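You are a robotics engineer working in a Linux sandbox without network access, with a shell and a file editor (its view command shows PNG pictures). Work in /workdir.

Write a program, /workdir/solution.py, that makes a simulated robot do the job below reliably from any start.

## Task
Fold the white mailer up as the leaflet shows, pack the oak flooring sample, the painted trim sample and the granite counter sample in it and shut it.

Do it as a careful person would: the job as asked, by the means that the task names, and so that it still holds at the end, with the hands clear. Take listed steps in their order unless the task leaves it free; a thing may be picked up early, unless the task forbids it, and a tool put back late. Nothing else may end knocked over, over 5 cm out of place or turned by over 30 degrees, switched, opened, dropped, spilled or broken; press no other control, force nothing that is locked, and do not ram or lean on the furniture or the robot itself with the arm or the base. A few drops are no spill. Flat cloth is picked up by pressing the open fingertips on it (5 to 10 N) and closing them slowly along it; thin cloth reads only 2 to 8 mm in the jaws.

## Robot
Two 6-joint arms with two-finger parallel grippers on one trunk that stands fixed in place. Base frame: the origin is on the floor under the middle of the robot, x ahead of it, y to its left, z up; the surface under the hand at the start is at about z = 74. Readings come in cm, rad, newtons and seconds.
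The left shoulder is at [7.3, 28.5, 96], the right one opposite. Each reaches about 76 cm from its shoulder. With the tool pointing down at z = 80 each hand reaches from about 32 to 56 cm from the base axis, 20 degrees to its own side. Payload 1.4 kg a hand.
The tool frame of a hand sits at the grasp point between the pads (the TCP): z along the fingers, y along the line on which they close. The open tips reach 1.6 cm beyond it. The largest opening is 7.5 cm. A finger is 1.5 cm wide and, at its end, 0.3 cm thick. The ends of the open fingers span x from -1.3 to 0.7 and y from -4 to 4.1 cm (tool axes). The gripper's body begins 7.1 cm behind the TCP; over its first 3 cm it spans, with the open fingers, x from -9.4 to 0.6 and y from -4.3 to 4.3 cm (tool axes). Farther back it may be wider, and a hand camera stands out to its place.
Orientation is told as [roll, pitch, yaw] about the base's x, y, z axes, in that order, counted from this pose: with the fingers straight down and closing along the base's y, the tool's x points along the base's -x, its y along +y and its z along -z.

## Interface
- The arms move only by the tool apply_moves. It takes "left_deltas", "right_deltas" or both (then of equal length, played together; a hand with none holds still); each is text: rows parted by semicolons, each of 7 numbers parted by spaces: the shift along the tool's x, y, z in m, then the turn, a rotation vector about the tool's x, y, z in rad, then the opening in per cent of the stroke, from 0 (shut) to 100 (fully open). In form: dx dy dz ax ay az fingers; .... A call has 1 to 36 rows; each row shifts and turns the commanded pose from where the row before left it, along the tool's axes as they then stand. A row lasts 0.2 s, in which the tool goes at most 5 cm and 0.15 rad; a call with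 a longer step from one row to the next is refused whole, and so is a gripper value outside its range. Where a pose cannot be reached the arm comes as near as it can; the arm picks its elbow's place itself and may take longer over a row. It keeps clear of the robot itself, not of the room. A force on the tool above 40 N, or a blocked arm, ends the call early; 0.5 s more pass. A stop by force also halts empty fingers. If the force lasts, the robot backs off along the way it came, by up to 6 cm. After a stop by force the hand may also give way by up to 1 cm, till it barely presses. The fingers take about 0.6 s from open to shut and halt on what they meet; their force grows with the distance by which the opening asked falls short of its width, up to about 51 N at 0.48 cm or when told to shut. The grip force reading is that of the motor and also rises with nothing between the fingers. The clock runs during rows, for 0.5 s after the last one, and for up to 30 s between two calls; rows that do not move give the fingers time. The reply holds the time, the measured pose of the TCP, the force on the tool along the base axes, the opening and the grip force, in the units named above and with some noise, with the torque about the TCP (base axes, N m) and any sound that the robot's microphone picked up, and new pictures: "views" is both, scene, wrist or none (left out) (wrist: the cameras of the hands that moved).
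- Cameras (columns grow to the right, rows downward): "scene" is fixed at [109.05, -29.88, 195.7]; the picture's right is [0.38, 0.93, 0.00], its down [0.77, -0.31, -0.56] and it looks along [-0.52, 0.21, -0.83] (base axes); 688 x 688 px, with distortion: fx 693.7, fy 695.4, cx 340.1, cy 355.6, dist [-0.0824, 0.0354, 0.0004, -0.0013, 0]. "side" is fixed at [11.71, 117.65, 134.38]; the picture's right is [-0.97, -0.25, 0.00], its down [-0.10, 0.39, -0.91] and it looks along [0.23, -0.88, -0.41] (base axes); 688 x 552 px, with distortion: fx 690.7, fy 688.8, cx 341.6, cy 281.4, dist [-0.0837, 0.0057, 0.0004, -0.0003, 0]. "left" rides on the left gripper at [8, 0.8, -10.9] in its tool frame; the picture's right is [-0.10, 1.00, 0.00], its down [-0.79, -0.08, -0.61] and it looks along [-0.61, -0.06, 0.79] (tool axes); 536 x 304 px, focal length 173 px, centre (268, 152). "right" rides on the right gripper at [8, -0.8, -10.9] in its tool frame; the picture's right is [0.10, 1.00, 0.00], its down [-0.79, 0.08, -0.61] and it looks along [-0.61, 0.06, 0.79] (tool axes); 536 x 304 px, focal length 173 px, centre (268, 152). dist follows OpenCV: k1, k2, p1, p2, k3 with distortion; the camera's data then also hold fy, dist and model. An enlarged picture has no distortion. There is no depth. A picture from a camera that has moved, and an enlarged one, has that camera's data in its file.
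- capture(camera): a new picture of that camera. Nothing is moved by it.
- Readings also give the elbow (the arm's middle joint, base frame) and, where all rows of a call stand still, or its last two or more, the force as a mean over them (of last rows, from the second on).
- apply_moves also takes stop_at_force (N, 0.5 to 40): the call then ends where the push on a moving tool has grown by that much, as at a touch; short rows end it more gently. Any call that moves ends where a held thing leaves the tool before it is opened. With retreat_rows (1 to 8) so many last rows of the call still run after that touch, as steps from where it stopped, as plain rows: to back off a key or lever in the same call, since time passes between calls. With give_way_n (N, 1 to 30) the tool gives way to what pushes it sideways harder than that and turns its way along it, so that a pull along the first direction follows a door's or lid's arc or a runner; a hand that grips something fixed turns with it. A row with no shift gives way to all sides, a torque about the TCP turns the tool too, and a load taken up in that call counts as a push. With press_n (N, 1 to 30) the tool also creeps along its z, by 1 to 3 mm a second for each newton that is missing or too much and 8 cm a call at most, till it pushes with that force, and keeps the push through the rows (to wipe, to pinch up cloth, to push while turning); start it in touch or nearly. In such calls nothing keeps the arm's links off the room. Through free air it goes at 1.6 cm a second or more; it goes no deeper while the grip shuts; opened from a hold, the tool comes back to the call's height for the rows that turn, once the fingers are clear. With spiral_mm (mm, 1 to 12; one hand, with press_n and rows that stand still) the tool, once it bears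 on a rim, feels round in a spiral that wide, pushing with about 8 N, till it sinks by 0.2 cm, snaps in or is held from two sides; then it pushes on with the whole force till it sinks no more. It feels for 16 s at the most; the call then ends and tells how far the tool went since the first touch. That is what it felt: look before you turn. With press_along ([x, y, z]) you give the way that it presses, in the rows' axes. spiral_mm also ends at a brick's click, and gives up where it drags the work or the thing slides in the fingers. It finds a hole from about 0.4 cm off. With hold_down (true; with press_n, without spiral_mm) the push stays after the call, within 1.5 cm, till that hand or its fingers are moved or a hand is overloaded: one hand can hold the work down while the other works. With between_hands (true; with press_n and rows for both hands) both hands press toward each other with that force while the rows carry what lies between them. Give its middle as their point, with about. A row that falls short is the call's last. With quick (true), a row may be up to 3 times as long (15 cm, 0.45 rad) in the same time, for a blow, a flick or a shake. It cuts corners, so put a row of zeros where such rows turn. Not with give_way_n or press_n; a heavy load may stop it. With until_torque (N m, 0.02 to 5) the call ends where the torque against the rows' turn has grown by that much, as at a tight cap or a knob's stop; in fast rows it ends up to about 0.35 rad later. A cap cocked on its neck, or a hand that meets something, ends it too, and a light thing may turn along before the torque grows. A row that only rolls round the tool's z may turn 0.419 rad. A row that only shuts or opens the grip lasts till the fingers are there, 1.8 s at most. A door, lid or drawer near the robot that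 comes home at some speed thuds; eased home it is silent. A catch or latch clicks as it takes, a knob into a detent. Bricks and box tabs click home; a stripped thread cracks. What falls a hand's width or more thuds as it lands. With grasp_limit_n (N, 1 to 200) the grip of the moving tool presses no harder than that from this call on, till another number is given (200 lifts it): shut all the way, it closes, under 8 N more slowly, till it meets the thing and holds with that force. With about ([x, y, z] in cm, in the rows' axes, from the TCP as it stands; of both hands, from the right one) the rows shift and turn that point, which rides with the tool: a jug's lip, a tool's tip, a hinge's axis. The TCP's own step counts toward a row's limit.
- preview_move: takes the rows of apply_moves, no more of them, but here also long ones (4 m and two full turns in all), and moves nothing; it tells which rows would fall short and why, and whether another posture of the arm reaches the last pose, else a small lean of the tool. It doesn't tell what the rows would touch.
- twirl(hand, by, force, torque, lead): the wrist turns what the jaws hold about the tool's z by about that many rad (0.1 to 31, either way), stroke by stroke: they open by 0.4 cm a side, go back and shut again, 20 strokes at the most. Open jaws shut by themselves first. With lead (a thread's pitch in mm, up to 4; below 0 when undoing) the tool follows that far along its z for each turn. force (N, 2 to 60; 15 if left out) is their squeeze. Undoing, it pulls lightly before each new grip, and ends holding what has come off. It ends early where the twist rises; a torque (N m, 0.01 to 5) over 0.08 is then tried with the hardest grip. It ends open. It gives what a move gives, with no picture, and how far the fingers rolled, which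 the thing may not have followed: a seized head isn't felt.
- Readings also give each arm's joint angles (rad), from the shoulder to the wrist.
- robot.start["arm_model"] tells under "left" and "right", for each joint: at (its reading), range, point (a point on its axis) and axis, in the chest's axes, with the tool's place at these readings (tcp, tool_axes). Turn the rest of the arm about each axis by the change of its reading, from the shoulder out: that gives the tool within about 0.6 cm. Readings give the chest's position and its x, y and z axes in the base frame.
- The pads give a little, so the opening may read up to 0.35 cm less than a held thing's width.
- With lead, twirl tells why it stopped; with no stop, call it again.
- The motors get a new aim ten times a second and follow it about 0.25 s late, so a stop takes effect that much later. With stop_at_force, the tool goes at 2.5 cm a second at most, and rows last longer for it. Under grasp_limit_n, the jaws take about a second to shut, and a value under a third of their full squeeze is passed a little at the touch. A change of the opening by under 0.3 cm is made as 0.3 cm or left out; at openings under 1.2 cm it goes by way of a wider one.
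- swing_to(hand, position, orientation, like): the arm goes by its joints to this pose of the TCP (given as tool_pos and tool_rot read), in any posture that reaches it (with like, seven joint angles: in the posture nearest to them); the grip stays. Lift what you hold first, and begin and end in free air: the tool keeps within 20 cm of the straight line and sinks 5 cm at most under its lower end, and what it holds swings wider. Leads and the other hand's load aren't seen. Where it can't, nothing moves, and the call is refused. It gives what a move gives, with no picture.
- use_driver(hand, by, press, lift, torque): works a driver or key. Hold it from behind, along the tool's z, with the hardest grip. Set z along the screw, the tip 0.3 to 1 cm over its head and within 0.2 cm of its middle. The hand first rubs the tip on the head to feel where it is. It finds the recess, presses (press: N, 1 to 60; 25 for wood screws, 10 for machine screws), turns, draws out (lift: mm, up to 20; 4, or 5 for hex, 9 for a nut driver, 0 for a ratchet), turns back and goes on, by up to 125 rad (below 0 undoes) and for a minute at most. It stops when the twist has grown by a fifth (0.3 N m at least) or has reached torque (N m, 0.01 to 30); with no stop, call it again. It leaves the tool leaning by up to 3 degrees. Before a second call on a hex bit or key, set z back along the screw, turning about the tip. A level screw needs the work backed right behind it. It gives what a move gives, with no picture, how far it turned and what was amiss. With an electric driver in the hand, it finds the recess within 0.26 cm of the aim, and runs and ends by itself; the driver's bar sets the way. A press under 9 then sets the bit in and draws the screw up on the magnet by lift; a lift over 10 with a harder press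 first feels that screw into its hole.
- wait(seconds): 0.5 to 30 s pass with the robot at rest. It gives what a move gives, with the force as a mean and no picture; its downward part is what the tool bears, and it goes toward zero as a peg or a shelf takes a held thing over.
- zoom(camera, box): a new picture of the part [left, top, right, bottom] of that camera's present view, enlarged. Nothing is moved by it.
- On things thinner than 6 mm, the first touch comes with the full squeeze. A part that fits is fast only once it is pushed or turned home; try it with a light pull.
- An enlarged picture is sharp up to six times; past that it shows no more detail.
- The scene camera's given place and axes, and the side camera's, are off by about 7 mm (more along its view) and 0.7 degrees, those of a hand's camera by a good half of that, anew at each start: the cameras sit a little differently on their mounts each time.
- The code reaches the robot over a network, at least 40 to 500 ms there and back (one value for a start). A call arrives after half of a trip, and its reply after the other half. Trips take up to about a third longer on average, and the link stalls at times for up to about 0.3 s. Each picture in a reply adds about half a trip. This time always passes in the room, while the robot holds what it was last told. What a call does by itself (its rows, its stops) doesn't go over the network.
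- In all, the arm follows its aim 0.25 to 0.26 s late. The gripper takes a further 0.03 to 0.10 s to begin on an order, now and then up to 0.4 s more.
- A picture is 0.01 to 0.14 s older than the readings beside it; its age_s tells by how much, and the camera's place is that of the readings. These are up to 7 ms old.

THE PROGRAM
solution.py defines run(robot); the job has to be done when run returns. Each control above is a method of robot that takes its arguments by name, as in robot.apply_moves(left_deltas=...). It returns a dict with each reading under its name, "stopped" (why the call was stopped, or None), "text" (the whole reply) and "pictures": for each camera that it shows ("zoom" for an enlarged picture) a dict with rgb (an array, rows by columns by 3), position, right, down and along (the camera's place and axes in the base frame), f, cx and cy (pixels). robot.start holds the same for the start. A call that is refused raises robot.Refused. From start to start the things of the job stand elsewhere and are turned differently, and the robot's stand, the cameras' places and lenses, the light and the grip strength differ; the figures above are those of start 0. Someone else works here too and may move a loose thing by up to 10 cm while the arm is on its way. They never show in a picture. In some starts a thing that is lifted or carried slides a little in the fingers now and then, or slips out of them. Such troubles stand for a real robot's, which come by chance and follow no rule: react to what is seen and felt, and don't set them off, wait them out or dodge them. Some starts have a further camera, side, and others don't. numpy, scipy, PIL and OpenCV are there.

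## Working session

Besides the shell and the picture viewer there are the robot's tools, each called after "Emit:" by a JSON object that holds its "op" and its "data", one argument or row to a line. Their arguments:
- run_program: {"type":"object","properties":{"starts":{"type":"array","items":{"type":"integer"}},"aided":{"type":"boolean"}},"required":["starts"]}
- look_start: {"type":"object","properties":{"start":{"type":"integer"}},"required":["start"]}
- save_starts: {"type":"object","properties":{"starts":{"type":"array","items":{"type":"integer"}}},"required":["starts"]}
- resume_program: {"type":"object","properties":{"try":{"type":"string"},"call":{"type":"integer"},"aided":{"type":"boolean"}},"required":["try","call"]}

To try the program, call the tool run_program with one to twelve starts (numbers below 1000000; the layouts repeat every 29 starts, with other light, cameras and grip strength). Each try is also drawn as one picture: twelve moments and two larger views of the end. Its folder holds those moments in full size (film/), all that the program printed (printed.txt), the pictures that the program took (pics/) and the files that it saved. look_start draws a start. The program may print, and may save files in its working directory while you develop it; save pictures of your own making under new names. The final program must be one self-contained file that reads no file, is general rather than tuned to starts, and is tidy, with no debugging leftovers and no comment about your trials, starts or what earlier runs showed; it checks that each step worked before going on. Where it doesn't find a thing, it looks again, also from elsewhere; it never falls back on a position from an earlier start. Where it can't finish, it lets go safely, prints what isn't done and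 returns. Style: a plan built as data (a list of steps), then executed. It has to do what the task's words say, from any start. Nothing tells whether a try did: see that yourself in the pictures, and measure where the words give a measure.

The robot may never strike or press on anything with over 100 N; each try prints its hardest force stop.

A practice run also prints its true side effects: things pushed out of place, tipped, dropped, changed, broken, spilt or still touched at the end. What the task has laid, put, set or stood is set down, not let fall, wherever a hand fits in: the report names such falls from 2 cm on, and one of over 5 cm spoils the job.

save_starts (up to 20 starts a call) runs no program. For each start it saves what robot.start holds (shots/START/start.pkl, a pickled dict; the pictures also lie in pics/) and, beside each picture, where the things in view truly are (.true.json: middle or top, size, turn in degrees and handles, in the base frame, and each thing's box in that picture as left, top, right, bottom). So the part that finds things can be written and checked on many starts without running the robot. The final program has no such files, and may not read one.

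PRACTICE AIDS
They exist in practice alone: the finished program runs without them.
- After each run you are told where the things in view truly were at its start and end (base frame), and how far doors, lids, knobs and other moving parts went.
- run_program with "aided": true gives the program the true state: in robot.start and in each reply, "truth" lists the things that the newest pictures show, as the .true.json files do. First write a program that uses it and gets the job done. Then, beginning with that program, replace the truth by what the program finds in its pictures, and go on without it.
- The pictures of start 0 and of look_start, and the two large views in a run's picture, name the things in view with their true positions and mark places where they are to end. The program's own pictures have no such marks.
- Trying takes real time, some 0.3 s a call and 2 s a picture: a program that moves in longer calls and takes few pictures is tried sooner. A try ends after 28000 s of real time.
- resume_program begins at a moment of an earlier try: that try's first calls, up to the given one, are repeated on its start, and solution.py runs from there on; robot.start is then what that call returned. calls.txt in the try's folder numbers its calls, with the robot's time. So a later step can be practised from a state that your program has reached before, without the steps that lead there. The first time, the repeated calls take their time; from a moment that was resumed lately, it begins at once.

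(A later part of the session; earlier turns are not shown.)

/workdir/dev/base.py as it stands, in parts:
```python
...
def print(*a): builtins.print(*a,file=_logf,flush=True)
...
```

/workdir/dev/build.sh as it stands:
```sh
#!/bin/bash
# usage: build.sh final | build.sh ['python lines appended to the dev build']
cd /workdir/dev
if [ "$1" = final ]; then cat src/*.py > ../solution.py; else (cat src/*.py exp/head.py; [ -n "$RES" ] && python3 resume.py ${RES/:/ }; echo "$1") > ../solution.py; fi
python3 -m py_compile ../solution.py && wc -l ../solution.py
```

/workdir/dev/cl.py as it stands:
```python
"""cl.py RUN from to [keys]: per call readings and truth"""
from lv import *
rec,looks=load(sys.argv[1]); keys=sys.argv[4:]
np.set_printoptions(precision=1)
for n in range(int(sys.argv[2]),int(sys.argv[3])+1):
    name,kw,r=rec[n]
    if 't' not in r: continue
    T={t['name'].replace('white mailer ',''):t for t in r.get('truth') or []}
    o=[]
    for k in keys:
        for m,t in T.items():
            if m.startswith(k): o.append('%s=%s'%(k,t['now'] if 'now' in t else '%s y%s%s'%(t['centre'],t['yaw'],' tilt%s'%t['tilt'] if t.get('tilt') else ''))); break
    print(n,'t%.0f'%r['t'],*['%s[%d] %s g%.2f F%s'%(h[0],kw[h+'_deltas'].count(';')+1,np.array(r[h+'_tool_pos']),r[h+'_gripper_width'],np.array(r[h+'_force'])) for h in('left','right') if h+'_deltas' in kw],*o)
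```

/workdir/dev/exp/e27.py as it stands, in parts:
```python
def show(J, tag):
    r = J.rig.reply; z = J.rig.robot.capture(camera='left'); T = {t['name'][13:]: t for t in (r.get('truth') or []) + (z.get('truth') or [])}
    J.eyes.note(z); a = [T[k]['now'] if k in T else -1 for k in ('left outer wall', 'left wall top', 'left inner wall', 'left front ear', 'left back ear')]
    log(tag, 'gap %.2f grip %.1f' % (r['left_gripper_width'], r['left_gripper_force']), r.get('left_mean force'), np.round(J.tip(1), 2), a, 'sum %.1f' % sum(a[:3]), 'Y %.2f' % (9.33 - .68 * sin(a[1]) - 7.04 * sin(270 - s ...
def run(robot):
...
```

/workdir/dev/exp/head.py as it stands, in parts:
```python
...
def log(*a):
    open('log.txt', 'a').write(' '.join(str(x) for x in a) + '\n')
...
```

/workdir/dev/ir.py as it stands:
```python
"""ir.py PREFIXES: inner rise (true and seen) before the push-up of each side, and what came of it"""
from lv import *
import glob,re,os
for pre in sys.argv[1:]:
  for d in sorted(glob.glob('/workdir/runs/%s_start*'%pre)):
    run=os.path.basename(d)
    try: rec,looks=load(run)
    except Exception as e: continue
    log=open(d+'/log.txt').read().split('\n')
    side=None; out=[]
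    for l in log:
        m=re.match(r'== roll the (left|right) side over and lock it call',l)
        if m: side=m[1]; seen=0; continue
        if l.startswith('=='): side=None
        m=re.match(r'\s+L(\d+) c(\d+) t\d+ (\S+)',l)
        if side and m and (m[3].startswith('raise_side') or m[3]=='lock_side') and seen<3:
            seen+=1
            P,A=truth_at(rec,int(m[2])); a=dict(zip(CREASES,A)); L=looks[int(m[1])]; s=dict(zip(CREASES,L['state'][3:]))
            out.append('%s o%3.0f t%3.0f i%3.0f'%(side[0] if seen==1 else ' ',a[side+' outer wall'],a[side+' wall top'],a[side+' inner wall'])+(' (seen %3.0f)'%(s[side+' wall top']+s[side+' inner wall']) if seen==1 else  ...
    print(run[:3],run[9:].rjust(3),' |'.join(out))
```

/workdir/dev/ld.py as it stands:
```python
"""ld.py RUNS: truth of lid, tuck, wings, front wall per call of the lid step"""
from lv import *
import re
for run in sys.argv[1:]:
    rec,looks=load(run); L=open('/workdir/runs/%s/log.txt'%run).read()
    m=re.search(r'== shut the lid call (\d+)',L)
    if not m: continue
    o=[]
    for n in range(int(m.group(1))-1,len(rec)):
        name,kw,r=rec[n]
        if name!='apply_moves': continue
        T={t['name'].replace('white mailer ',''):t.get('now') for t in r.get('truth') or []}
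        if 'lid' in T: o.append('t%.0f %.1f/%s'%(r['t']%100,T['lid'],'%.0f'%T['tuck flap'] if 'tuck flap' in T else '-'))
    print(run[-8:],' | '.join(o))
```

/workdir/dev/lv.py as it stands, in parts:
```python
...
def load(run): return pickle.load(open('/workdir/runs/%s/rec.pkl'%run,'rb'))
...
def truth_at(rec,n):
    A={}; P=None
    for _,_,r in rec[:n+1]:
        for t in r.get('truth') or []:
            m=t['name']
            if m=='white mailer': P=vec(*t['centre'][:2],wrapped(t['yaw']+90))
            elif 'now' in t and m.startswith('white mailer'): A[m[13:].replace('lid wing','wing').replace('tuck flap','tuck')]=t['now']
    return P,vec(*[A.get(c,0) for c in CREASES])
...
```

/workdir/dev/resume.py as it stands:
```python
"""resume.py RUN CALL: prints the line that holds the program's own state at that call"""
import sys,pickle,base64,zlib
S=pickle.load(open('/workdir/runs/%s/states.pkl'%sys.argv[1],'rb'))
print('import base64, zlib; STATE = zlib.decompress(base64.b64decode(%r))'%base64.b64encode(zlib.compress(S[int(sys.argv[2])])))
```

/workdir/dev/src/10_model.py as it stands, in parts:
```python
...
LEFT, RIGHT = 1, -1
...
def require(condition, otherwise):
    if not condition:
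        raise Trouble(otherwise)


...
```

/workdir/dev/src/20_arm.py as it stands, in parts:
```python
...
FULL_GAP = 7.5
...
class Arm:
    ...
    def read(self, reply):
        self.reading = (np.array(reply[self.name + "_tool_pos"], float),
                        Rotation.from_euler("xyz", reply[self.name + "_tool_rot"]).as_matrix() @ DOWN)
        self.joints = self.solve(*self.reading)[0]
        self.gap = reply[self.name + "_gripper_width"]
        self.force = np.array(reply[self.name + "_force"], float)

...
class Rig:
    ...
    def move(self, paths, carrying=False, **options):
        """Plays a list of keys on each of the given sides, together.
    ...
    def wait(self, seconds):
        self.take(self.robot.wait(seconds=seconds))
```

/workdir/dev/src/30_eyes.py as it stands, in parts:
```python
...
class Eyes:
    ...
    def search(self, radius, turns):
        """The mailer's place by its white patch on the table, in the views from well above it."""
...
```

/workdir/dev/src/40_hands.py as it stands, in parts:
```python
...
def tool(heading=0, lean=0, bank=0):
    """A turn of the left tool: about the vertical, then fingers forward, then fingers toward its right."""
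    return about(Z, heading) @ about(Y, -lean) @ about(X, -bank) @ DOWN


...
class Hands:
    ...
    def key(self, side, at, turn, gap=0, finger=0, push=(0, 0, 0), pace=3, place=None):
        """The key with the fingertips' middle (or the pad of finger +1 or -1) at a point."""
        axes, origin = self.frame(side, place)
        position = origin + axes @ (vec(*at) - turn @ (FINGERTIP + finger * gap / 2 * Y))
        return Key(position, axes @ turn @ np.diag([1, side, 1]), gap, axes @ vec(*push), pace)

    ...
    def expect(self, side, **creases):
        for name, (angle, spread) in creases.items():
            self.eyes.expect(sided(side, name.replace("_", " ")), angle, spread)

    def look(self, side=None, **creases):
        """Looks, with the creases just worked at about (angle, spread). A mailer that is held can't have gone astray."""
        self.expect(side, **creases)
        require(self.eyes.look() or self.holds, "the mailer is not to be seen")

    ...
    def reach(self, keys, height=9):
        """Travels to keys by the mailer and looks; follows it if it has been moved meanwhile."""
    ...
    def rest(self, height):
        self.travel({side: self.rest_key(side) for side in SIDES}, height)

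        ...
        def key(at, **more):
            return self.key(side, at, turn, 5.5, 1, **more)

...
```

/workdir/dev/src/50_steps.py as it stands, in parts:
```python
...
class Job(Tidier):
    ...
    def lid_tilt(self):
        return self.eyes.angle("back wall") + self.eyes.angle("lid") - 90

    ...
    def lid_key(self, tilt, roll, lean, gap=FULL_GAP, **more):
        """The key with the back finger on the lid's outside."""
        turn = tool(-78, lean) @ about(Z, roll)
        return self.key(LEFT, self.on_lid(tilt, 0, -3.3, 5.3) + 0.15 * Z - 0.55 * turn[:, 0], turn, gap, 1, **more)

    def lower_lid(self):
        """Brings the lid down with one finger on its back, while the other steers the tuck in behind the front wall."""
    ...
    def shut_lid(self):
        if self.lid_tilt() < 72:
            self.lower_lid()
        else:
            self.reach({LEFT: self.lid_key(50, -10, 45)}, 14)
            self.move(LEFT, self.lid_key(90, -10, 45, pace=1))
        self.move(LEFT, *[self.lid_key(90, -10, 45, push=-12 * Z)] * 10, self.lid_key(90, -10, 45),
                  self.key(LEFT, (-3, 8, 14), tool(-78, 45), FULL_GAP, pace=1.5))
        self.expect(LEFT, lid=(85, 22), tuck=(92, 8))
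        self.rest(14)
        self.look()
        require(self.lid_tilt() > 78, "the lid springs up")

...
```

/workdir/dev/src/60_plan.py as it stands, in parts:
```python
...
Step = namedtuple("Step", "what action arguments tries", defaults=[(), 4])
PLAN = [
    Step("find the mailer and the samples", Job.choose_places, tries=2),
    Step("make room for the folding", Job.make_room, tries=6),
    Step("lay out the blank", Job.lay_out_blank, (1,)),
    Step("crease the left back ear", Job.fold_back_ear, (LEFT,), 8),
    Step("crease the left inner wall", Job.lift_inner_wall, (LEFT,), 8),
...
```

```bash
cd /workdir/dev; cat > td.py <<'E'
"""td.py RUNS: tuck truth per call of the tuck step"""
from lv import *
import re
for run in sys.argv[1:]:
    rec,looks=load(run); L=open('/workdir/runs/%s/log.txt'%run).read()
    m=re.search(r'== fold the tuck call (\d+)',L); m2=re.search(r'== fold the wings call (\d+)',L); m3=re.search(r'== shut the lid call (\d+)',L)
    if not m3: continue
    o=[]
    for n in list(range(int(m.group(1))-1,int(m2.group(1))+1))+[int(m3.group(1))+1]:
        name,kw,r=rec[n]
        if name!='apply_moves': continue
        T={t['name'].replace('white mailer ',''):t.get('now') for t in r.get('truth') or []}
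        if T.get('tuck flap',0)>70: o.append('t%.0f %.0f g%.1f'%(r['t']%100,T['tuck flap'],r['left_gripper_width']))
    ears=re.findall(r'[lr]be=\d+\((\d+)\)',L)[:2]
    print(run[-8:],' | '.join(o),ears,L.count('lid springs'))
E
python3 td.py $(cd ../runs; ls -d 04[3567]_start*)
```

```text
_start12 t42 74 g4.3 | t43 98 g6.2 | t44 111 g6.6 | t46 122 g6.6 | t51 140 g2.4 | t54 80 g6.0 | t93 80 g7.3 ['42', '89'] 0
_start20 t14 102 g6.2 | t16 118 g6.6 | t17 127 g6.6 | t22 143 g2.6 | t25 82 g6.0 | t75 82 g7.5 ['43', '90'] 0
_start22 t53 103 g6.2 | t54 121 g6.6 | t55 128 g6.6 | t61 144 g2.5 | t64 83 g6.0 | t98 83 g7.5 ['42', '91'] 0
_start24 t17 103 g6.2 | t19 119 g6.6 | t20 128 g6.6 | t26 144 g2.6 | t29 83 g6.0 | t77 83 g7.5 ['41', '90'] 0
_start27 t57 97 g6.2 | t58 118 g6.6 | t59 132 g6.6 | t64 145 g2.4 | t68 84 g6.0 | t8 83 g7.5 ['42', '91'] 0
_start30 t64 95 g6.3 | t65 119 g6.6 | t66 126 g6.6 | t72 143 g2.3 | t75 82 g6.0 | t14 81 g7.5 ['43', '89'] 0
_start32 t74 94 g6.3 | t75 104 g6.6 | t76 119 g6.6 | t81 138 g2.3 | t84 78 g6.0 | t22 77 g7.5 ['44', '92'] 0
_start34 t59 71 g4.3 | t60 103 g6.2 | t61 120 g6.7 | t62 132 g6.7 | t68 147 g2.4 | t72 85 g6.0 | t7 85 g7.5 ['42', '92'] 0
_start39 t47 94 g6.2 | t48 102 g6.7 | t49 120 g6.7 | t55 137 g2.3 | t58 79 g6.0 | t97 79 g7.3 ['42', '91'] 0
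_start57 t69 94 g6.2 | t70 116 g6.6 | t71 127 g6.6 | t76 141 g2.3 | t80 81 g6.0 | t16 81 g7.5 ['43', '89'] 0
start100 t3 72 g4.3 | t4 102 g6.2 | t5 108 g6.7 | t6 123 g6.7 | t12 143 g2.4 | t15 82 g6.0 | t58 82 g7.5 ['42', '92'] 0
start101 t13 101 g6.2 | t14 115 g6.6 | t15 125 g6.7 | t20 141 g2.7 | t23 81 g6.0 | t60 81 g7.5 ['42', '91'] 0
start102 t40 100 g6.2 | t41 122 g6.6 | t42 133 g6.6 | t48 146 g2.4 | t51 85 g6.0 | t95 85 g7.5 ['43', '88'] 0
start103 t6 94 g6.3 | t7 97 g6.6 | t8 117 g6.6 | t10 125 g6.6 | t15 136 g2.5 | t18 79 g6.0 | t64 79 g7.3 ['42', '89'] 0
start104 t29 97 g6.2 | t30 102 g6.7 | t32 119 g6.7 | t37 137 g2.6 | t40 78 g6.0 | t79 78 g7.5 ['41', '91'] 0
start105 t88 103 g6.2 | t89 126 g6.6 | t90 132 g6.6 | t96 146 g2.4 | t100 85 g6.0 | t44 85 g7.3 ['42', '88'] 0
start107 t95 97 g6.2 | t96 112 g6.6 | t97 122 g6.6 | t2 139 g2.5 | t6 79 g6.0 | t46 79 g7.5 ['41', '89'] 0
_start89 t10 100 g6.2 | t10 108 g6.6 | t11 122 g6.6 | t16 141 g2.7 | t20 80 g6.0 | t60 80 g7.3 ['40', '88'] 0
start109 t97 93 g6.2 | t99 99 g6.6 | t100 120 g6.6 | t5 138 g2.5 | t8 79 g6.0 | t45 78 g7.3 ['42', '92'] 0
start110 t9 100 g6.2 | t10 121 g6.6 | t11 132 g6.6 | t16 145 g2.4 | t20 84 g6.0 | t52 84 g7.5 ['42', '92'] 0
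start111 t73 97 g6.3 | t74 102 g6.6 | t76 120 g6.6 | t81 136 g2.4 | t84 78 g6.0 | t26 77 g7.5 ['42', '91'] 0
start112 t34 78 g6.2 | t35 98 g6.7 | t36 116 g6.7 | t38 124 g6.7 | t43 133 g2.5 | t47 77 g6.0 | t80 75 g7.3 ['42', '90'] 0
start113 t50 96 g6.2 | t51 102 g6.6 | t52 121 g6.6 | t57 139 g2.6 | t60 79 g6.0 | t2 79 g7.3 ['43', '90'] 0
start114 t94 96 g6.3 | t95 114 g6.6 | t96 125 g6.6 | t2 140 g2.5 | t5 81 g6.0 | t46 80 g7.5 ['42', '91'] 0
start115 t5 76 g4.3 | t6 98 g6.2 | t8 101 g6.6 | t9 115 g6.6 | t15 137 g2.3 | t18 78 g6.0 | t61 78 g7.5 ['43', '88'] 0
start116 t20 99 g6.2 | t21 115 g6.6 | t22 124 g6.6 | t27 146 g2.5 | t30 83 g6.0 | t65 83 g7.3 ['41', '89'] 0
start117 t86 83 g6.2 | t87 93 g6.6 | t89 97 g6.6 | t90 119 g6.6 | t92 124 g6.6 | t97 132 g2.2 | t0 77 g6.0 | t50 77 g7.3 ['44', '91'] 0
start118 t50 71 g4.2 | t52 100 g6.2 | t53 116 g6.6 | t54 125 g6.6 | t60 144 g2.7 | t64 84 g6.0 | t19 84 g7.5 ['40', '91'] 0
_start87 t68 91 g6.2 | t69 98 g6.7 | t70 123 g6.7 | t76 138 g2.4 | t79 79 g6.0 | t21 79 g7.3 ['42', '92'] 0
_start91 t3 71 g4.3 | t5 95 g6.2 | t6 105 g6.6 | t7 120 g6.7 | t12 140 g2.6 | t16 80 g6.0 | t62 80 g7.5 ['42', '93'] 0
start119 t92 94 g6.3 | t93 108 g6.6 | t94 118 g6.6 | t99 136 g2.2 | t3 77 g6.0 | t35 77 g7.5 ['43', '91'] 0
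start120 t67 74 g4.3 | t68 99 g6.2 | t69 109 g6.7 | t70 122 g6.7 | t76 142 g2.8 | t80 82 g6.0 | t42 81 g7.3 ['41', '91'] 0
start121 t28 73 g4.3 | t30 97 g6.2 | t31 115 g6.7 | t32 127 g6.7 | t38 143 g2.4 | t42 83 g6.0 | t85 82 g7.5 ['43', '89'] 0
start122 t49 98 g6.2 | t50 119 g6.7 | t51 136 g6.7 | t57 153 g1.9 | t60 88 g6.0 | t95 88 g7.3 ['42', '90'] 2
start123 t91 76 g4.3 | t92 102 g6.2 | t94 118 g6.6 | t95 128 g6.6 | t0 144 g2.7 | t4 83 g6.0 | t49 83 g7.5 ['41', '89'] 0
start124 t75 91 g6.2 | t76 96 g6.7 | t77 104 g6.7 | t78 123 g6.7 | t84 137 g2.4 | t87 79 g6.0 | t18 78 g7.3 ['42', '91'] 0
start125 t96 74 g4.3 | t97 101 g6.3 | t99 118 g6.7 | t0 131 g6.7 | t5 145 g2.6 | t9 84 g6.0 | t49 83 g7.3 ['43', '90'] 0
start126 t55 97 g6.2 | t56 117 g6.6 | t57 132 g6.7 | t62 149 g2.0 | t65 85 g6.0 | t97 85 g7.5 ['42', '90'] 0
start128 t86 91 g6.2 | t87 102 g6.6 | t88 117 g6.6 | t94 136 g2.4 | t97 77 g6.0 | t33 77 g7.5 ['43', '90'] 0
start129 t22 75 g6.2 | t23 96 g6.6 | t24 114 g6.6 | t25 123 g6.6 | t31 133 g2.1 | t34 77 g6.0 | t74 76 g7.3 ['42', '91'] 0
start130 t76 101 g6.2 | t78 121 g6.6 | t79 135 g6.6 | t84 155 g1.8 | t87 89 g6.0 | t27 88 g7.5 ['42', '91'] 4
```

```bash
cd /workdir/dev
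cat > exp/l1.py <<'E'
def shut_lid(self):
    if self.lid_tilt() < 72:
        self.lower_lid()
    else:
        self.reach({LEFT: self.lid_key(50, -10, 45)}, 14)
        self.move(LEFT, self.lid_key(90, -10, 45, pace=1))
    self.move(LEFT, *[self.lid_key(90, -10, 45, push=-12 * Z)] * 10)
    self.rig.wait(30)
    self.move(LEFT, self.lid_key(90, -10, 45), self.key(LEFT, (-3, 8, 14), tool(-78, 45), FULL_GAP, pace=1.5))
    for k in range(3):
        log('     truth', {n: self.rig.robot.T[n][1].get('now') for n in ('lid', 'tuck')}); self.rig.wait(10); self.look()
    self.expect(LEFT, lid=(85, 22), tuck=(92, 8))
    self.rest(14)
    self.look()
    require(self.lid_tilt() > 78, "the lid springs up")
PLAN[-1] = Step("shut the lid", shut_lid, tries=3)
E
RES=047_start130:357 ./build.sh "$(cat exp/l1.py)"
```

```text
1961 ../solution.py
```

Emit:
{"op": "resume_program", "data": {
  "try": "047_start130",
  "call": 357,
  "aided": true
}}

```text
start 130: the program ran to its end; ended at 622 s after 39 calls; force stops 0; side effects: none; picture: runs/048_start130/film.png
truly, at the start (base frame, cm): white mailer middle [41.3, 10.7, 74.1], turned -101.0 degrees; oak flooring sample middle [39.4, 47.0, 74.8], turned 150.0 degrees; white mailer inside top [41.7, 10.6, 74.3], turned -101.0 degrees; painted trim sample middle [64.0, -12.5, 74.8], turned -4.0 degrees; granite counter sample middle [44.6, -21.1, 74.8], turned 40.0 degrees; white mailer left front ear middle [34.8, 23.5, 74.1], turned to -0.0 degrees (shut 90.0, open 0.0); white mailer front wall middle [32.5, 12.4, 74.1], turned to -0.0 degrees (shut 90.0, open 0.0); white mailer left outer wall middle [43.7, 23.3, 74.1], turned to -0.0 degrees (shut 90.0, open 0.0); white mailer left wall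 top middle [44.4, 27.2, 74.1], turned to 0.0 degrees (shut 90.0, open 0.0); white mailer left inner wall middle [45.2, 30.9, 74.1], turned to 0.0 degrees (shut 90.0, open 0.0); white mailer left back ear middle [52.1, 20.2, 74.1], turned to 0.0 degrees (shut 90.0, open 0.0); white mailer right front ear middle [30.5, 1.2, 74.1], turned to -0.0 degrees (shut 90.0, open 0.0); white mailer back wall middle [50.1, 9.0, 74.1], turned to -0.0 degrees (shut 90.0, open 0.0); white mailer right outer wall middle [38.8, -2.0, 74.1], turned to -0.0 degrees (shut 90.0, open 0.0); white mailer left lid wing middle [60.7, 18.0, 74.1], turned to 0.0 degrees (shut 90.0, open 0.0); white mailer right wall top middle [38.1, -5.8, 74.1], turned to 0.0 degrees (shut 90.0, open 0.0)
truly, at the end (base frame, cm): white mailer middle [37.8, 1.0, 74.1], turned -88.0 degrees; oak flooring sample middle [39.1, 1.6, 75.1], turned 91.0 degrees; painted trim sample middle [39.2, 1.0, 76.7], turned 91.0 degrees; granite counter sample middle [39.4, 0.8, 78.3], turned 95.0 degrees; white mailer right wall top middle [38.2, -8.0, 81.3], turned to 90.1 degrees (shut 90.0, open 0.0); white mailer left wall top middle [37.4, 10.0, 81.3], turned to 89.3 degrees (shut 90.0, open 0.0); white mailer right outer wall middle [38.2, -8.3, 77.7], turned to 89.6 degrees (shut 90.0, open 0.0); white mailer left front ear middle [34.4, 9.9, 77.6], turned to 89.5 degrees (shut 90.0, open 0.0); white mailer right inner wall middle [38.1, -7.6, 77.8], turned to 89.3 degrees (shut 90.0, open 0.0); white mailer left outer wall middle [37.4, 10.4, 77.7], turned to 89.6 degrees (shut 90.0, open 0.0); white mailer right lid wing middle [38.3, -7.0, 78.5], turned to 93.7 degrees (shut 90.0, open 0.0); white mailer left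 inner wall middle [37.4, 9.7, 77.8], turned to 90.1 degrees (shut 90.0, open 0.0); white mailer right back ear middle [41.1, -7.8, 77.5], turned to 89.5 degrees (shut 90.0, open 0.0); white mailer left lid wing middle [37.6, 9.0, 78.5], turned to 94.1 degrees (shut 90.0, open 0.0); white mailer left back ear middle [40.4, 10.2, 77.5], turned to 89.5 degrees (shut 90.0, open 0.0); white mailer front wall middle [32.4, 0.8, 77.7], turned to 89.3 degrees (shut 90.0, open 0.0)
truly, parts that move: white mailer left front ear turns from 90 (shut) to 0 (open) degrees: -0 at the start, -73.5 to 90.5 on the way, 89.5 at the end; white mailer front wall turns from 90 (shut) to 0 (open) degrees: -0 at the start, -0 to 159.9 on the way, 89.3 at the end; white mailer left outer wall turns from 90 (shut) to 0 (open) degrees: -0 at the start, -0 to 90.3 on the way, 89.6 at the end; white mailer left wall top turns from 90 (shut) to 0 (open) degrees: 0 at the start, 0 to 96.2 on the way, 89.3 at the end; white mailer left inner wall turns from 90 (shut) to 0 (open) degrees: 0 at the start, 0 to 108.6 on the way, 90.1 at the end; white mailer left back ear turns from 90 (shut) to 0 (open) degrees: 0 at the start, 0 to 91.8 on the way, 89.5 at the end; white mailer right front ear turns from 90 (shut) to 0 (open) degrees: -0 at the start, -73.5 to 90 on the way, 89.5 at the end; white mailer back wall turns from 90 (shut) to 0 (open) degrees: -0 at the start, -0 to 91.1 on the way, 91.1 at the end
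```

```bash
cd /workdir; cut -c1-200 runs/048_start130/log.txt; cd dev; python3 ld.py 048_start130; python3 ir.py 045 046 047 | cut -c1-150
```

```text
== shut the lid call 0 t524
  L0 c4 t527 reach<lower_lid q0.81 [38.5  0.2 -2.9] d [-0.3 -0.9 -0.9]
     call 6 stopped in row 6 (left hand): the held thing left the tool; the commanded pose is now the measured one
  L1 c10 t534 lower_lid<shut_lid q0.79 [38.3  0.2 -0.9] d [-0.2 -0.8 -0.9] lid=26(24) tuck=113(115)
  L2 c14 t537 lower_lid<shut_lid q0.75 [37.8  0.3  0.4] d [-0.3 -0.8 -0.6] lid=49(49) tuck=114(128)
     call 15 stopped in row 4 (left hand): the held thing left the tool; the commanded pose is now the measured one
  L3 c19 t541 lower_lid<shut_lid q0.78 [37.6  0.2  2. ] d [-0.2 -0.8  0. ] lid=66(66)
     truth {'lid': 90.6, 'tuck': 89.1}
  L4 c27 t591 shut_lid q0.73 [37.5  0.3  1.6] d [-0.3 -0.7 -0.4] lid=67(91) tuck=109(89) low=88(90)
     truth {'lid': 90.6, 'tuck': 89.1}
  L5 c31 t603 shut_lid q0.72 [37.5  0.3  1.6] d [-0.3 -0.7 -0.4]
     truth {'lid': 90.6, 'tuck': 89.1}
  L6 c35 t615 shut_lid q0.73 [37.5  0.3  1.6] d [-0.3 -0.7 -0.4]
  L7 c39 t621 shut_lid q0.78 [37.5  0.3  1.7] d [-0.3 -0.7 -0.3] lid=88 tuck=93
END t621 calls 39
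start130 t27 -1.3/88 | t30 1.4/91 | t33 21.0/115 | t34 23.9/115 | t37 49.1/128 | t40 57.8/133 | t41 66.2/130 | t45 91.5/90 | t48 91.5/90 | t80 90.6/89
045 100 l o 23 t 12 i 25 (seen  34) |  o 90 t 20 i 38 |  o 90 t 32 i 97 |r o 23 t 14 i 33 (seen  50) |  o 83 t 23 i 49 |  o 90 t 32 i 96
045 101 l o 23 t 12 i 22 (seen  33) |  o 90 t 24 i 36 |  o 90 t 72 i 53 |r o 24 t 18 i 25 (seen  43) |  o 90 t 26 i 34 |  o 90 t 66 i 58
045 102 l o 22 t 15 i 19 (seen  28) |  o 90 t 26 i 31 |  o 90 t 78 i 45 |r o 22 t 12 i 36 (seen  48) |  o 90 t 17 i 47 |  o 90 t 28 i100
045 103 l o 23 t 12 i 25 (seen  37) |  o 90 t 20 i 38 |  o 90 t 32 i 92 |r o 23 t 24 i 20 (seen  44) |  o 89 t 34 i 27 |  o 90 t 80 i 43
045 104 l o 23 t 12 i 19 (seen  34) |  o 90 t 24 i 34 |  o 90 t 77 i 46 |r o 25 t 11 i 34 (seen  49) |  o 90 t 16 i 46 |  o 90 t 27 i100
045 105 l o 21 t 25 i  9 (seen  33) |  o 90 t 43 i 14 |  o 90 t 99 i 23 |r o 23 t 25 i 18 (seen  45) |  o 90 t 36 i 23 |  o 90 t 84 i 37
045 106 
045 107 l o 22 t 22 i  9 (seen  27) |  o 90 t 40 i 16 |  o 90 t 98 i 21 |r o 22 t 24 i 20 (seen  47) |  o 90 t 37 i 28 |  o 90 t 86 i 42
045 108 l o 21 t 23 i  8 (seen  28) |  o 90 t 42 i 15 |  o 90 t 99 i 24
045  87 l o 23 t 12 i 26 (seen  38) |  o 90 t 20 i 39 |  o 90 t 30 i 98 |r o 24 t 13 i 28 (seen  46) |  o 89 t 20 i 38 |  o 90 t 33 i 95
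045  89 l o 23 t 15 i 22 (seen  36) |  o 90 t 26 i 34 |  o 90 t 72 i 55 |r o 24 t 13 i 30 (seen  47) |  o 89 t 19 i 40 |  o 90 t 33 i 93
045  91 l o 24 t 11 i 18 (seen  31) |  o 65 t  8 i -6
046 109 l o 22 t 31 i  8 (seen  41) |  o 90 t 44 i 12 |  o 90 t 99 i 22 |r o 24 t 14 i 32 (seen  47) |  o 84 t 22 i 48 |  o 90 t 32 i 96
046 110 l o 22 t 18 i 20 (seen  35) |  o 90 t 29 i 29 |  o 90 t 76 i 45 |r o 24 t 18 i 25 (seen  46) |  o 90 t 26 i 33 |  o 90 t 67 i 59
046 111 l o 23 t 11 i 28 (seen  39) |  o 90 t 17 i 41 |  o 90 t 28 i 98 |r o 25 t 14 i 38 (seen  52) |  o 82 t 21 i 53 |  o 90 t 33 i 97
046 112 l o 22 t 14 i 35 (seen  49) |  o 83 t 21 i 50 |  o 90 t 33 i 94 |r o 24 t 33 i 10 (seen  46) |  o 90 t 44 i 13 |  o 90 t 98 i 22
046 113 l o 22 t 11 i 41 (seen  53) |  o 82 t 15 i 55 |  o 90 t 24 i104 |r o 24 t 11 i 37 (seen  51) |  o 80 t 18 i 58 |  o 90 t 26 i103
046 114 l o 23 t 32 i  8 (seen  40) |  o 87 t 49 i 12 |  o 90 t 99 i 22 |r o 22 t 31 i 16 (seen  49) |  o 82 t 49 i 22 |  o 90 t 94 i 32
046 115 l o 24 t 11 i 39 (seen  49) |  o 82 t 16 i 55 |  o 90 t 27 i103 |r o 25 t 14 i 33 (seen  49) |  o 85 t 20 i 46 |  o 90 t 30 i 98
046 116 l o 24 t 15 i 35 (seen  50) |  o 84 t 19 i 45 |  o 90 t 34 i 99 |r o 25 t 32 i 10 (seen  43) |  o 90 t 44 i 13 |  o 90 t 98 i 22
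046 117 l o 24 t 17 i 21 (seen  38) |  o 90 t 28 i 32 |  o 90 t 71 i 49 |r o 23 t 30 i 15 (seen  45) |  o 85 t 46 i 21 |  o 90 t 96 i 30
046 118 l o 23 t 18 i 21 (seen  37) |  o 90 t 27 i 29 |  o 90 t 78 i 49 |r o 24 t 14 i 33 (seen  48) |  o 90 t 21 i 46 |  o 90 t 32 i102
046  87 l o 22 t 29 i  8 (seen  35) |  o 90 t 44 i 12 |  o 90 t 68 i 59 |r o 25 t 14 i 28 (seen  45) |  o 90 t 19 i 37 |  o 90 t 32 i 97
046  91 l o 25 t 16 i 37 (seen  54) |  o 83 t 22 i 50 |  o 90 t 35 i 96 |r o 25 t 15 i 30 (seen  47) |  o 86 t 23 i 43 |  o 90 t 36 i 95
047 119 l o 22 t 12 i 40 (seen  54) |  o 81 t 18 i 58 |  o 88 t 25 i106 |r o 25 t 11 i 36 (seen  50) |  o 82 t 18 i 53 |  o 90 t 28 i 97
047 120 l o 23 t 33 i  6 (seen  39) |  o 81 t 57 i 12 |  o 88 t 85 i 42 |r o 23 t 33 i 11 (seen  44) |  o 83 t 53 i 16 |  o 90 t 99 i 24
047 121 l o 22 t 28 i 12 (seen  40) |  o 90 t 41 i 17 |  o 90 t 97 i 25 |r o 24 t 24 i 20 (seen  44) |  o 88 t 34 i 26 |  o 90 t 81 i 41
047 122 l o 23 t 12 i 32 (seen  45) |  o 88 t 18 i 46 |  o 90 t 26 i102 |r o 24 t 11 i 33 (seen  46) |  o 90 t 16 i 48 |  o 90 t 25 i108
047 123 l o 23 t 12 i 38 (seen  50) |  o 82 t 18 i 56 |  o 90 t 27 i105 |r o 26 t 12 i 41 (seen  54) |  o 84 t 16 i 53 |  o 90 t 27 i103
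047 124 l o 22 t 11 i 42 (seen  56) |  o 78 t 17 i 62 |  o 90 t 26 i104 |r o 23 t 30 i 19 (seen  50) |  o 83 t 46 i 26 |  o 90 t 87 i 39
047 125 l o 22 t 32 i  9 (seen  43) |  o 90 t 46 i 12 |  o 90 t 99 i 23 |r o 24 t 12 i 38 (seen  51) |  o 82 t 18 i 55 |  o 90 t 28 i102
047 126 l o 22 t 31 i  9 (seen  41) |  o 90 t 44 i 12 |  o 90 t 99 i 22 |r o 25 t 12 i 40 (seen  53) |  o 83 t 18 i 57 |  o 90 t 28 i 98
047 127 l o 22 t 12 i 28 (seen  43) |  o 65 t 11 i -9
047 128 l o 23 t 14 i 33 (seen  47) |  o 86 t 20 i 46 |  o 90 t 31 i 98 |r o 24 t 15 i 33 (seen  49) |  o 84 t 23 i 48 |  o 90 t 36 i 91
047 129 l o 22 t 12 i 36 (seen  50) |  o 80 t 20 i 55 |  o 89 t 26 i105 |r o 24 t 32 i  9 (seen  44) |  o 89 t 46 i 13 |  o 90 t 98 i 20
047 130 l o 23 t 16 i 18 (seen  33) |  o 90 t 29 i 30 |  o 90 t 83 i 40 |r o 22 t 30 i 14 (seen  46) |  o 86 t 47 i 20 |  o 90 t 98 i 31
```

```bash
cd /workdir/dev; cat > exp/l1.py <<'E'
def shut_lid(self):
    if self.lid_tilt() < 72:
        self.lower_lid()
    else:
        self.reach({LEFT: self.lid_key(50, -10, 45)}, 14)
        self.move(LEFT, self.lid_key(90, -10, 45, pace=1))
    self.move(LEFT, *[self.lid_key(90, -10, 45, push=-12 * Z)] * (10 if self.attempt else 2))
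    if self.attempt: self.rig.wait(30)
    self.move(LEFT, self.lid_key(90, -10, 45), self.key(LEFT, (-3, 8, 14), tool(-78, 45), FULL_GAP, pace=1.5))
    log('     truth', {n: self.rig.robot.T[n][1].get('now') for n in ('lid', 'tuck')})
    self.expect(LEFT, lid=(85, 22), tuck=(92, 8))
    self.rest(14)
    self.look()
    require(self.lid_tilt() > 78, "the lid springs up")
PLAN[-1] = Step("shut the lid", shut_lid, tries=4)
E
RES=047_start130:357 ./build.sh "$(cat exp/l1.py)"; python3 cl.py 047_start127 168 182 "white mailer" "left outer" "left wall top" "left inner" "left front ear" "left back ear" | cut -c1-230; grep -A14 "roll the left" ../runs/047_start127/log.txt | head -24 | cut -c1-200
```

```text
1960 ../solution.py
169 t291 l[8] [40.  25.8 78.7] g0.00 F[-0.5 -0.3  1.4] white mailer=[39.9, 0.4, 74.2] y-89.0 left wall top=13.8 left inner=33.8
173 t299 l[31] [40.5 19.5 76.6] g0.00 F[-4.  -3.3  1.8] white mailer=[39.8, 0.0, 74.1] y-89.0 left outer=21.8 left wall top=12.1 left inner=27.7 left back ear=89.2
177 t306 l[16] [38.4 11.3 79.3] g6.28 F[-5.7 12.  -0.8] white mailer=[40.0, -4.6, 74.2] y-82.0 left outer=64.8 left wall top=11.0 left inner=-9.0 left front ear=88.8 left back ear=89.2
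181 t311 l[7] [35.  13.9 86. ] g7.02 F[ 2.5 -2.  -2.6] white mailer=[38.5, -2.9, 74.2] y-76.0 left wall top=14.5 left inner=4.5
== roll the left side over and lock it call 168 t286
  L36 c172 t291 reach<raise_side q0.84 [40.  -0.3 -0.5] d [ 0.1 -0.7 -1.5]
  L37 c176 t299 raise_side<lock_side q0.83 [40.  -0.7  0.1] d [ 0.2 -0.7 -0.9] low=21(22)
  L38 c180 t306 raise_side<lock_side q0.83 [40.  -5.3  6.6] d [-0.  -0.7 -1.4] low=64(65) lwt=5(11) liw=4(-9) rbe=93(106)
  TROUBLE the side wall has not come up @ lock_side>raise_side call 180 | l tip [ 1.3 15.3  4.9] gap 6.28 F [-5.7 12.  -0.8] | r tip [3.2 8.3 3.9] gap 0.27 F [ 6.6 -8.   4.1]
  L39 c184 t311 back_off q0.83 [38.6 -3.6 12.7] d [ 0.1 -0.7 -1.3] low=37 liw=12(4)
== roll the left side over and lock it attempt 1 call 184 t311
  L40 c188 t315 carry<lock_side q0.68 [38.2 -0.3 17.1] d [ 0.1 -0.7 -0.9] low=38(52) rbe=93(119) riw=23
  L41 c192 t322 reach<raise_side q0.84 [38.2 -0.2 16.9] d [ 0.1 -0.6 -1.1]
     call 194 left hand out of reach, approached as far as the arm can: row 10 (row 10: the arm would meet the robot's body; short by 1.3 cm and 0.07 rad)
  TROUBLE the left hand fell short @ lock_side>raise_side>move>move call 194 | l tip [-0.8 14.4  4.1] gap 6.40 F [2.9 1.8 1.3] | r tip [3.6 7.7 4. ] gap 0.20 F [ 0.  -1.2  2.5]
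     call 195 left hand out of reach, approached as far as the arm can: row 5 (row 5: the arm would meet the robot's body; short by 2.5 cm and 0.017 rad)
     call 196 left hand out of reach, approached as far as the arm can: row 4 (row 4: the arm would meet the robot's body; short by 2.6 cm and 0.017 rad)
== let go call 196 t332
     call 198 left hand out of reach, approached as far as the arm can: row 4 (row 4: the arm would meet the robot's body; short by 2.7 cm and 0.017 rad)
  TROUBLE the left hand fell short @ back_off>let_go>move>move call 198 | l tip [-0.5 14.8  4. ] gap 7.45 F [ 0.2 -0.5 -2.5] | r tip [ 2.7  7.6 10.1] gap 3.00 F [ 0.1  0.3 -1.6]
     call 199 left hand out of reach, approached as far as the arm can: row 4 (row 4: the arm would meet the robot's body; short by 2.6 cm and 0.017 rad)
END t338 calls 199
```

Emit:
{"op": "resume_program", "data": {
  "try": "047_start130",
  "call": 357,
  "aided": true
}}

```text
start 130: the program ran to its end; ended at 707 s after 77 calls; force stops 0; side effects: none; picture: runs/049_start130/film.png
truly, at the start (base frame, cm): white mailer middle [41.3, 10.7, 74.1], turned -101.0 degrees; oak flooring sample middle [39.4, 47.0, 74.8], turned 150.0 degrees; white mailer inside top [41.7, 10.6, 74.3], turned -101.0 degrees; painted trim sample middle [64.0, -12.5, 74.8], turned -4.0 degrees; granite counter sample middle [44.6, -21.1, 74.8], turned 40.0 degrees; white mailer left front ear middle [34.8, 23.5, 74.1], turned to -0.0 degrees (shut 90.0, open 0.0); white mailer front wall middle [32.5, 12.4, 74.1], turned to -0.0 degrees (shut 90.0, open 0.0); white mailer left outer wall middle [43.7, 23.3, 74.1], turned to -0.0 degrees (shut 90.0, open 0.0); white mailer left wall top middle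 [44.4, 27.2, 74.1], turned to 0.0 degrees (shut 90.0, open 0.0); white mailer left inner wall middle [45.2, 30.9, 74.1], turned to 0.0 degrees (shut 90.0, open 0.0); white mailer left back ear middle [52.1, 20.2, 74.1], turned to 0.0 degrees (shut 90.0, open 0.0); white mailer right front ear middle [30.5, 1.2, 74.1], turned to -0.0 degrees (shut 90.0, open 0.0); white mailer back wall middle [50.1, 9.0, 74.1], turned to -0.0 degrees (shut 90.0, open 0.0); white mailer right outer wall middle [38.8, -2.0, 74.1], turned to -0.0 degrees (shut 90.0, open 0.0); white mailer left lid wing middle [60.7, 18.0, 74.1], turned to 0.0 degrees (shut 90.0, open 0.0); white mailer right wall top middle [38.1, -5.8, 74.1], turned to 0.0 degrees (shut 90.0, open 0.0)
truly, at the end (base frame, cm): oak flooring sample middle [38.0, 1.3, 75.1], turned 88.0 degrees; painted trim sample middle [38.1, 0.7, 76.7], turned 89.0 degrees; granite counter sample middle [38.3, 0.6, 78.3], turned 93.0 degrees; white mailer right wall top middle [35.6, -8.1, 81.3], turned to 90.1 degrees (shut 90.0, open 0.0); white mailer left wall top middle [36.5, 9.9, 81.3], turned to 89.3 degrees (shut 90.0, open 0.0); white mailer right outer wall middle [35.6, -8.4, 77.7], turned to 89.6 degrees (shut 90.0, open 0.0); white mailer left outer wall middle [36.5, 10.3, 77.7], turned to 89.6 degrees (shut 90.0, open 0.0); white mailer left lid wing middle [36.1, 9.1, 79.7], turned to 90.0 degrees (shut 90.0, open 0.0); white mailer right lid wing middle [35.3, -7.2, 79.7], turned to 91.5 degrees (shut 90.0, open 0.0); white mailer right inner wall middle [35.6, -7.7, 77.8], turned to 89.3 degrees (shut 90.0, open 0.0); white mailer tuck flap middle [31.0, 1.2, 80.2], turned to 100.4 degrees (shut 90.0, open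 0.0); white mailer lid middle [36.2, 0.9, 82.3], turned to 77.1 degrees (shut 90.0, open 0.0); white mailer front wall middle [30.6, 1.2, 77.7], turned to 89.3 degrees (shut 90.0, open 0.0); white mailer back wall middle [41.4, 0.7, 77.7], turned to 91.0 degrees (shut 90.0, open 0.0)
truly, parts that move: white mailer left front ear turns from 90 (shut) to 0 (open) degrees: -0 at the start, -0 to 89.5 on the way, 89.5 at the end; white mailer front wall turns from 90 (shut) to 0 (open) degrees: -0 at the start, -0 to 89.5 on the way, 89.3 at the end; white mailer left outer wall turns from 90 (shut) to 0 (open) degrees: -0 at the start, -0 to 89.6 on the way, 89.6 at the end; white mailer left wall top turns from 90 (shut) to 0 (open) degrees: 0 at the start, 0 to 89.3 on the way, 89.3 at the end; white mailer left inner wall turns from 90 (shut) to 0 (open) degrees: 0 at the start, 0 to 90.1 on the way, 90.1 at the end; white mailer left back ear turns from 90 (shut) to 0 (open) degrees: 0 at the start, 0 to 0 on the way, 0 at the end; white mailer right front ear turns from 90 (shut) to 0 (open) degrees: -0 at the start, -0 to 89.5 on the way, 89.5 at the end; white mailer back wall turns from 90 (shut) to 0 (open) degrees: -0 at the start, -0 to 91.1 on the way, 91 at the end
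```

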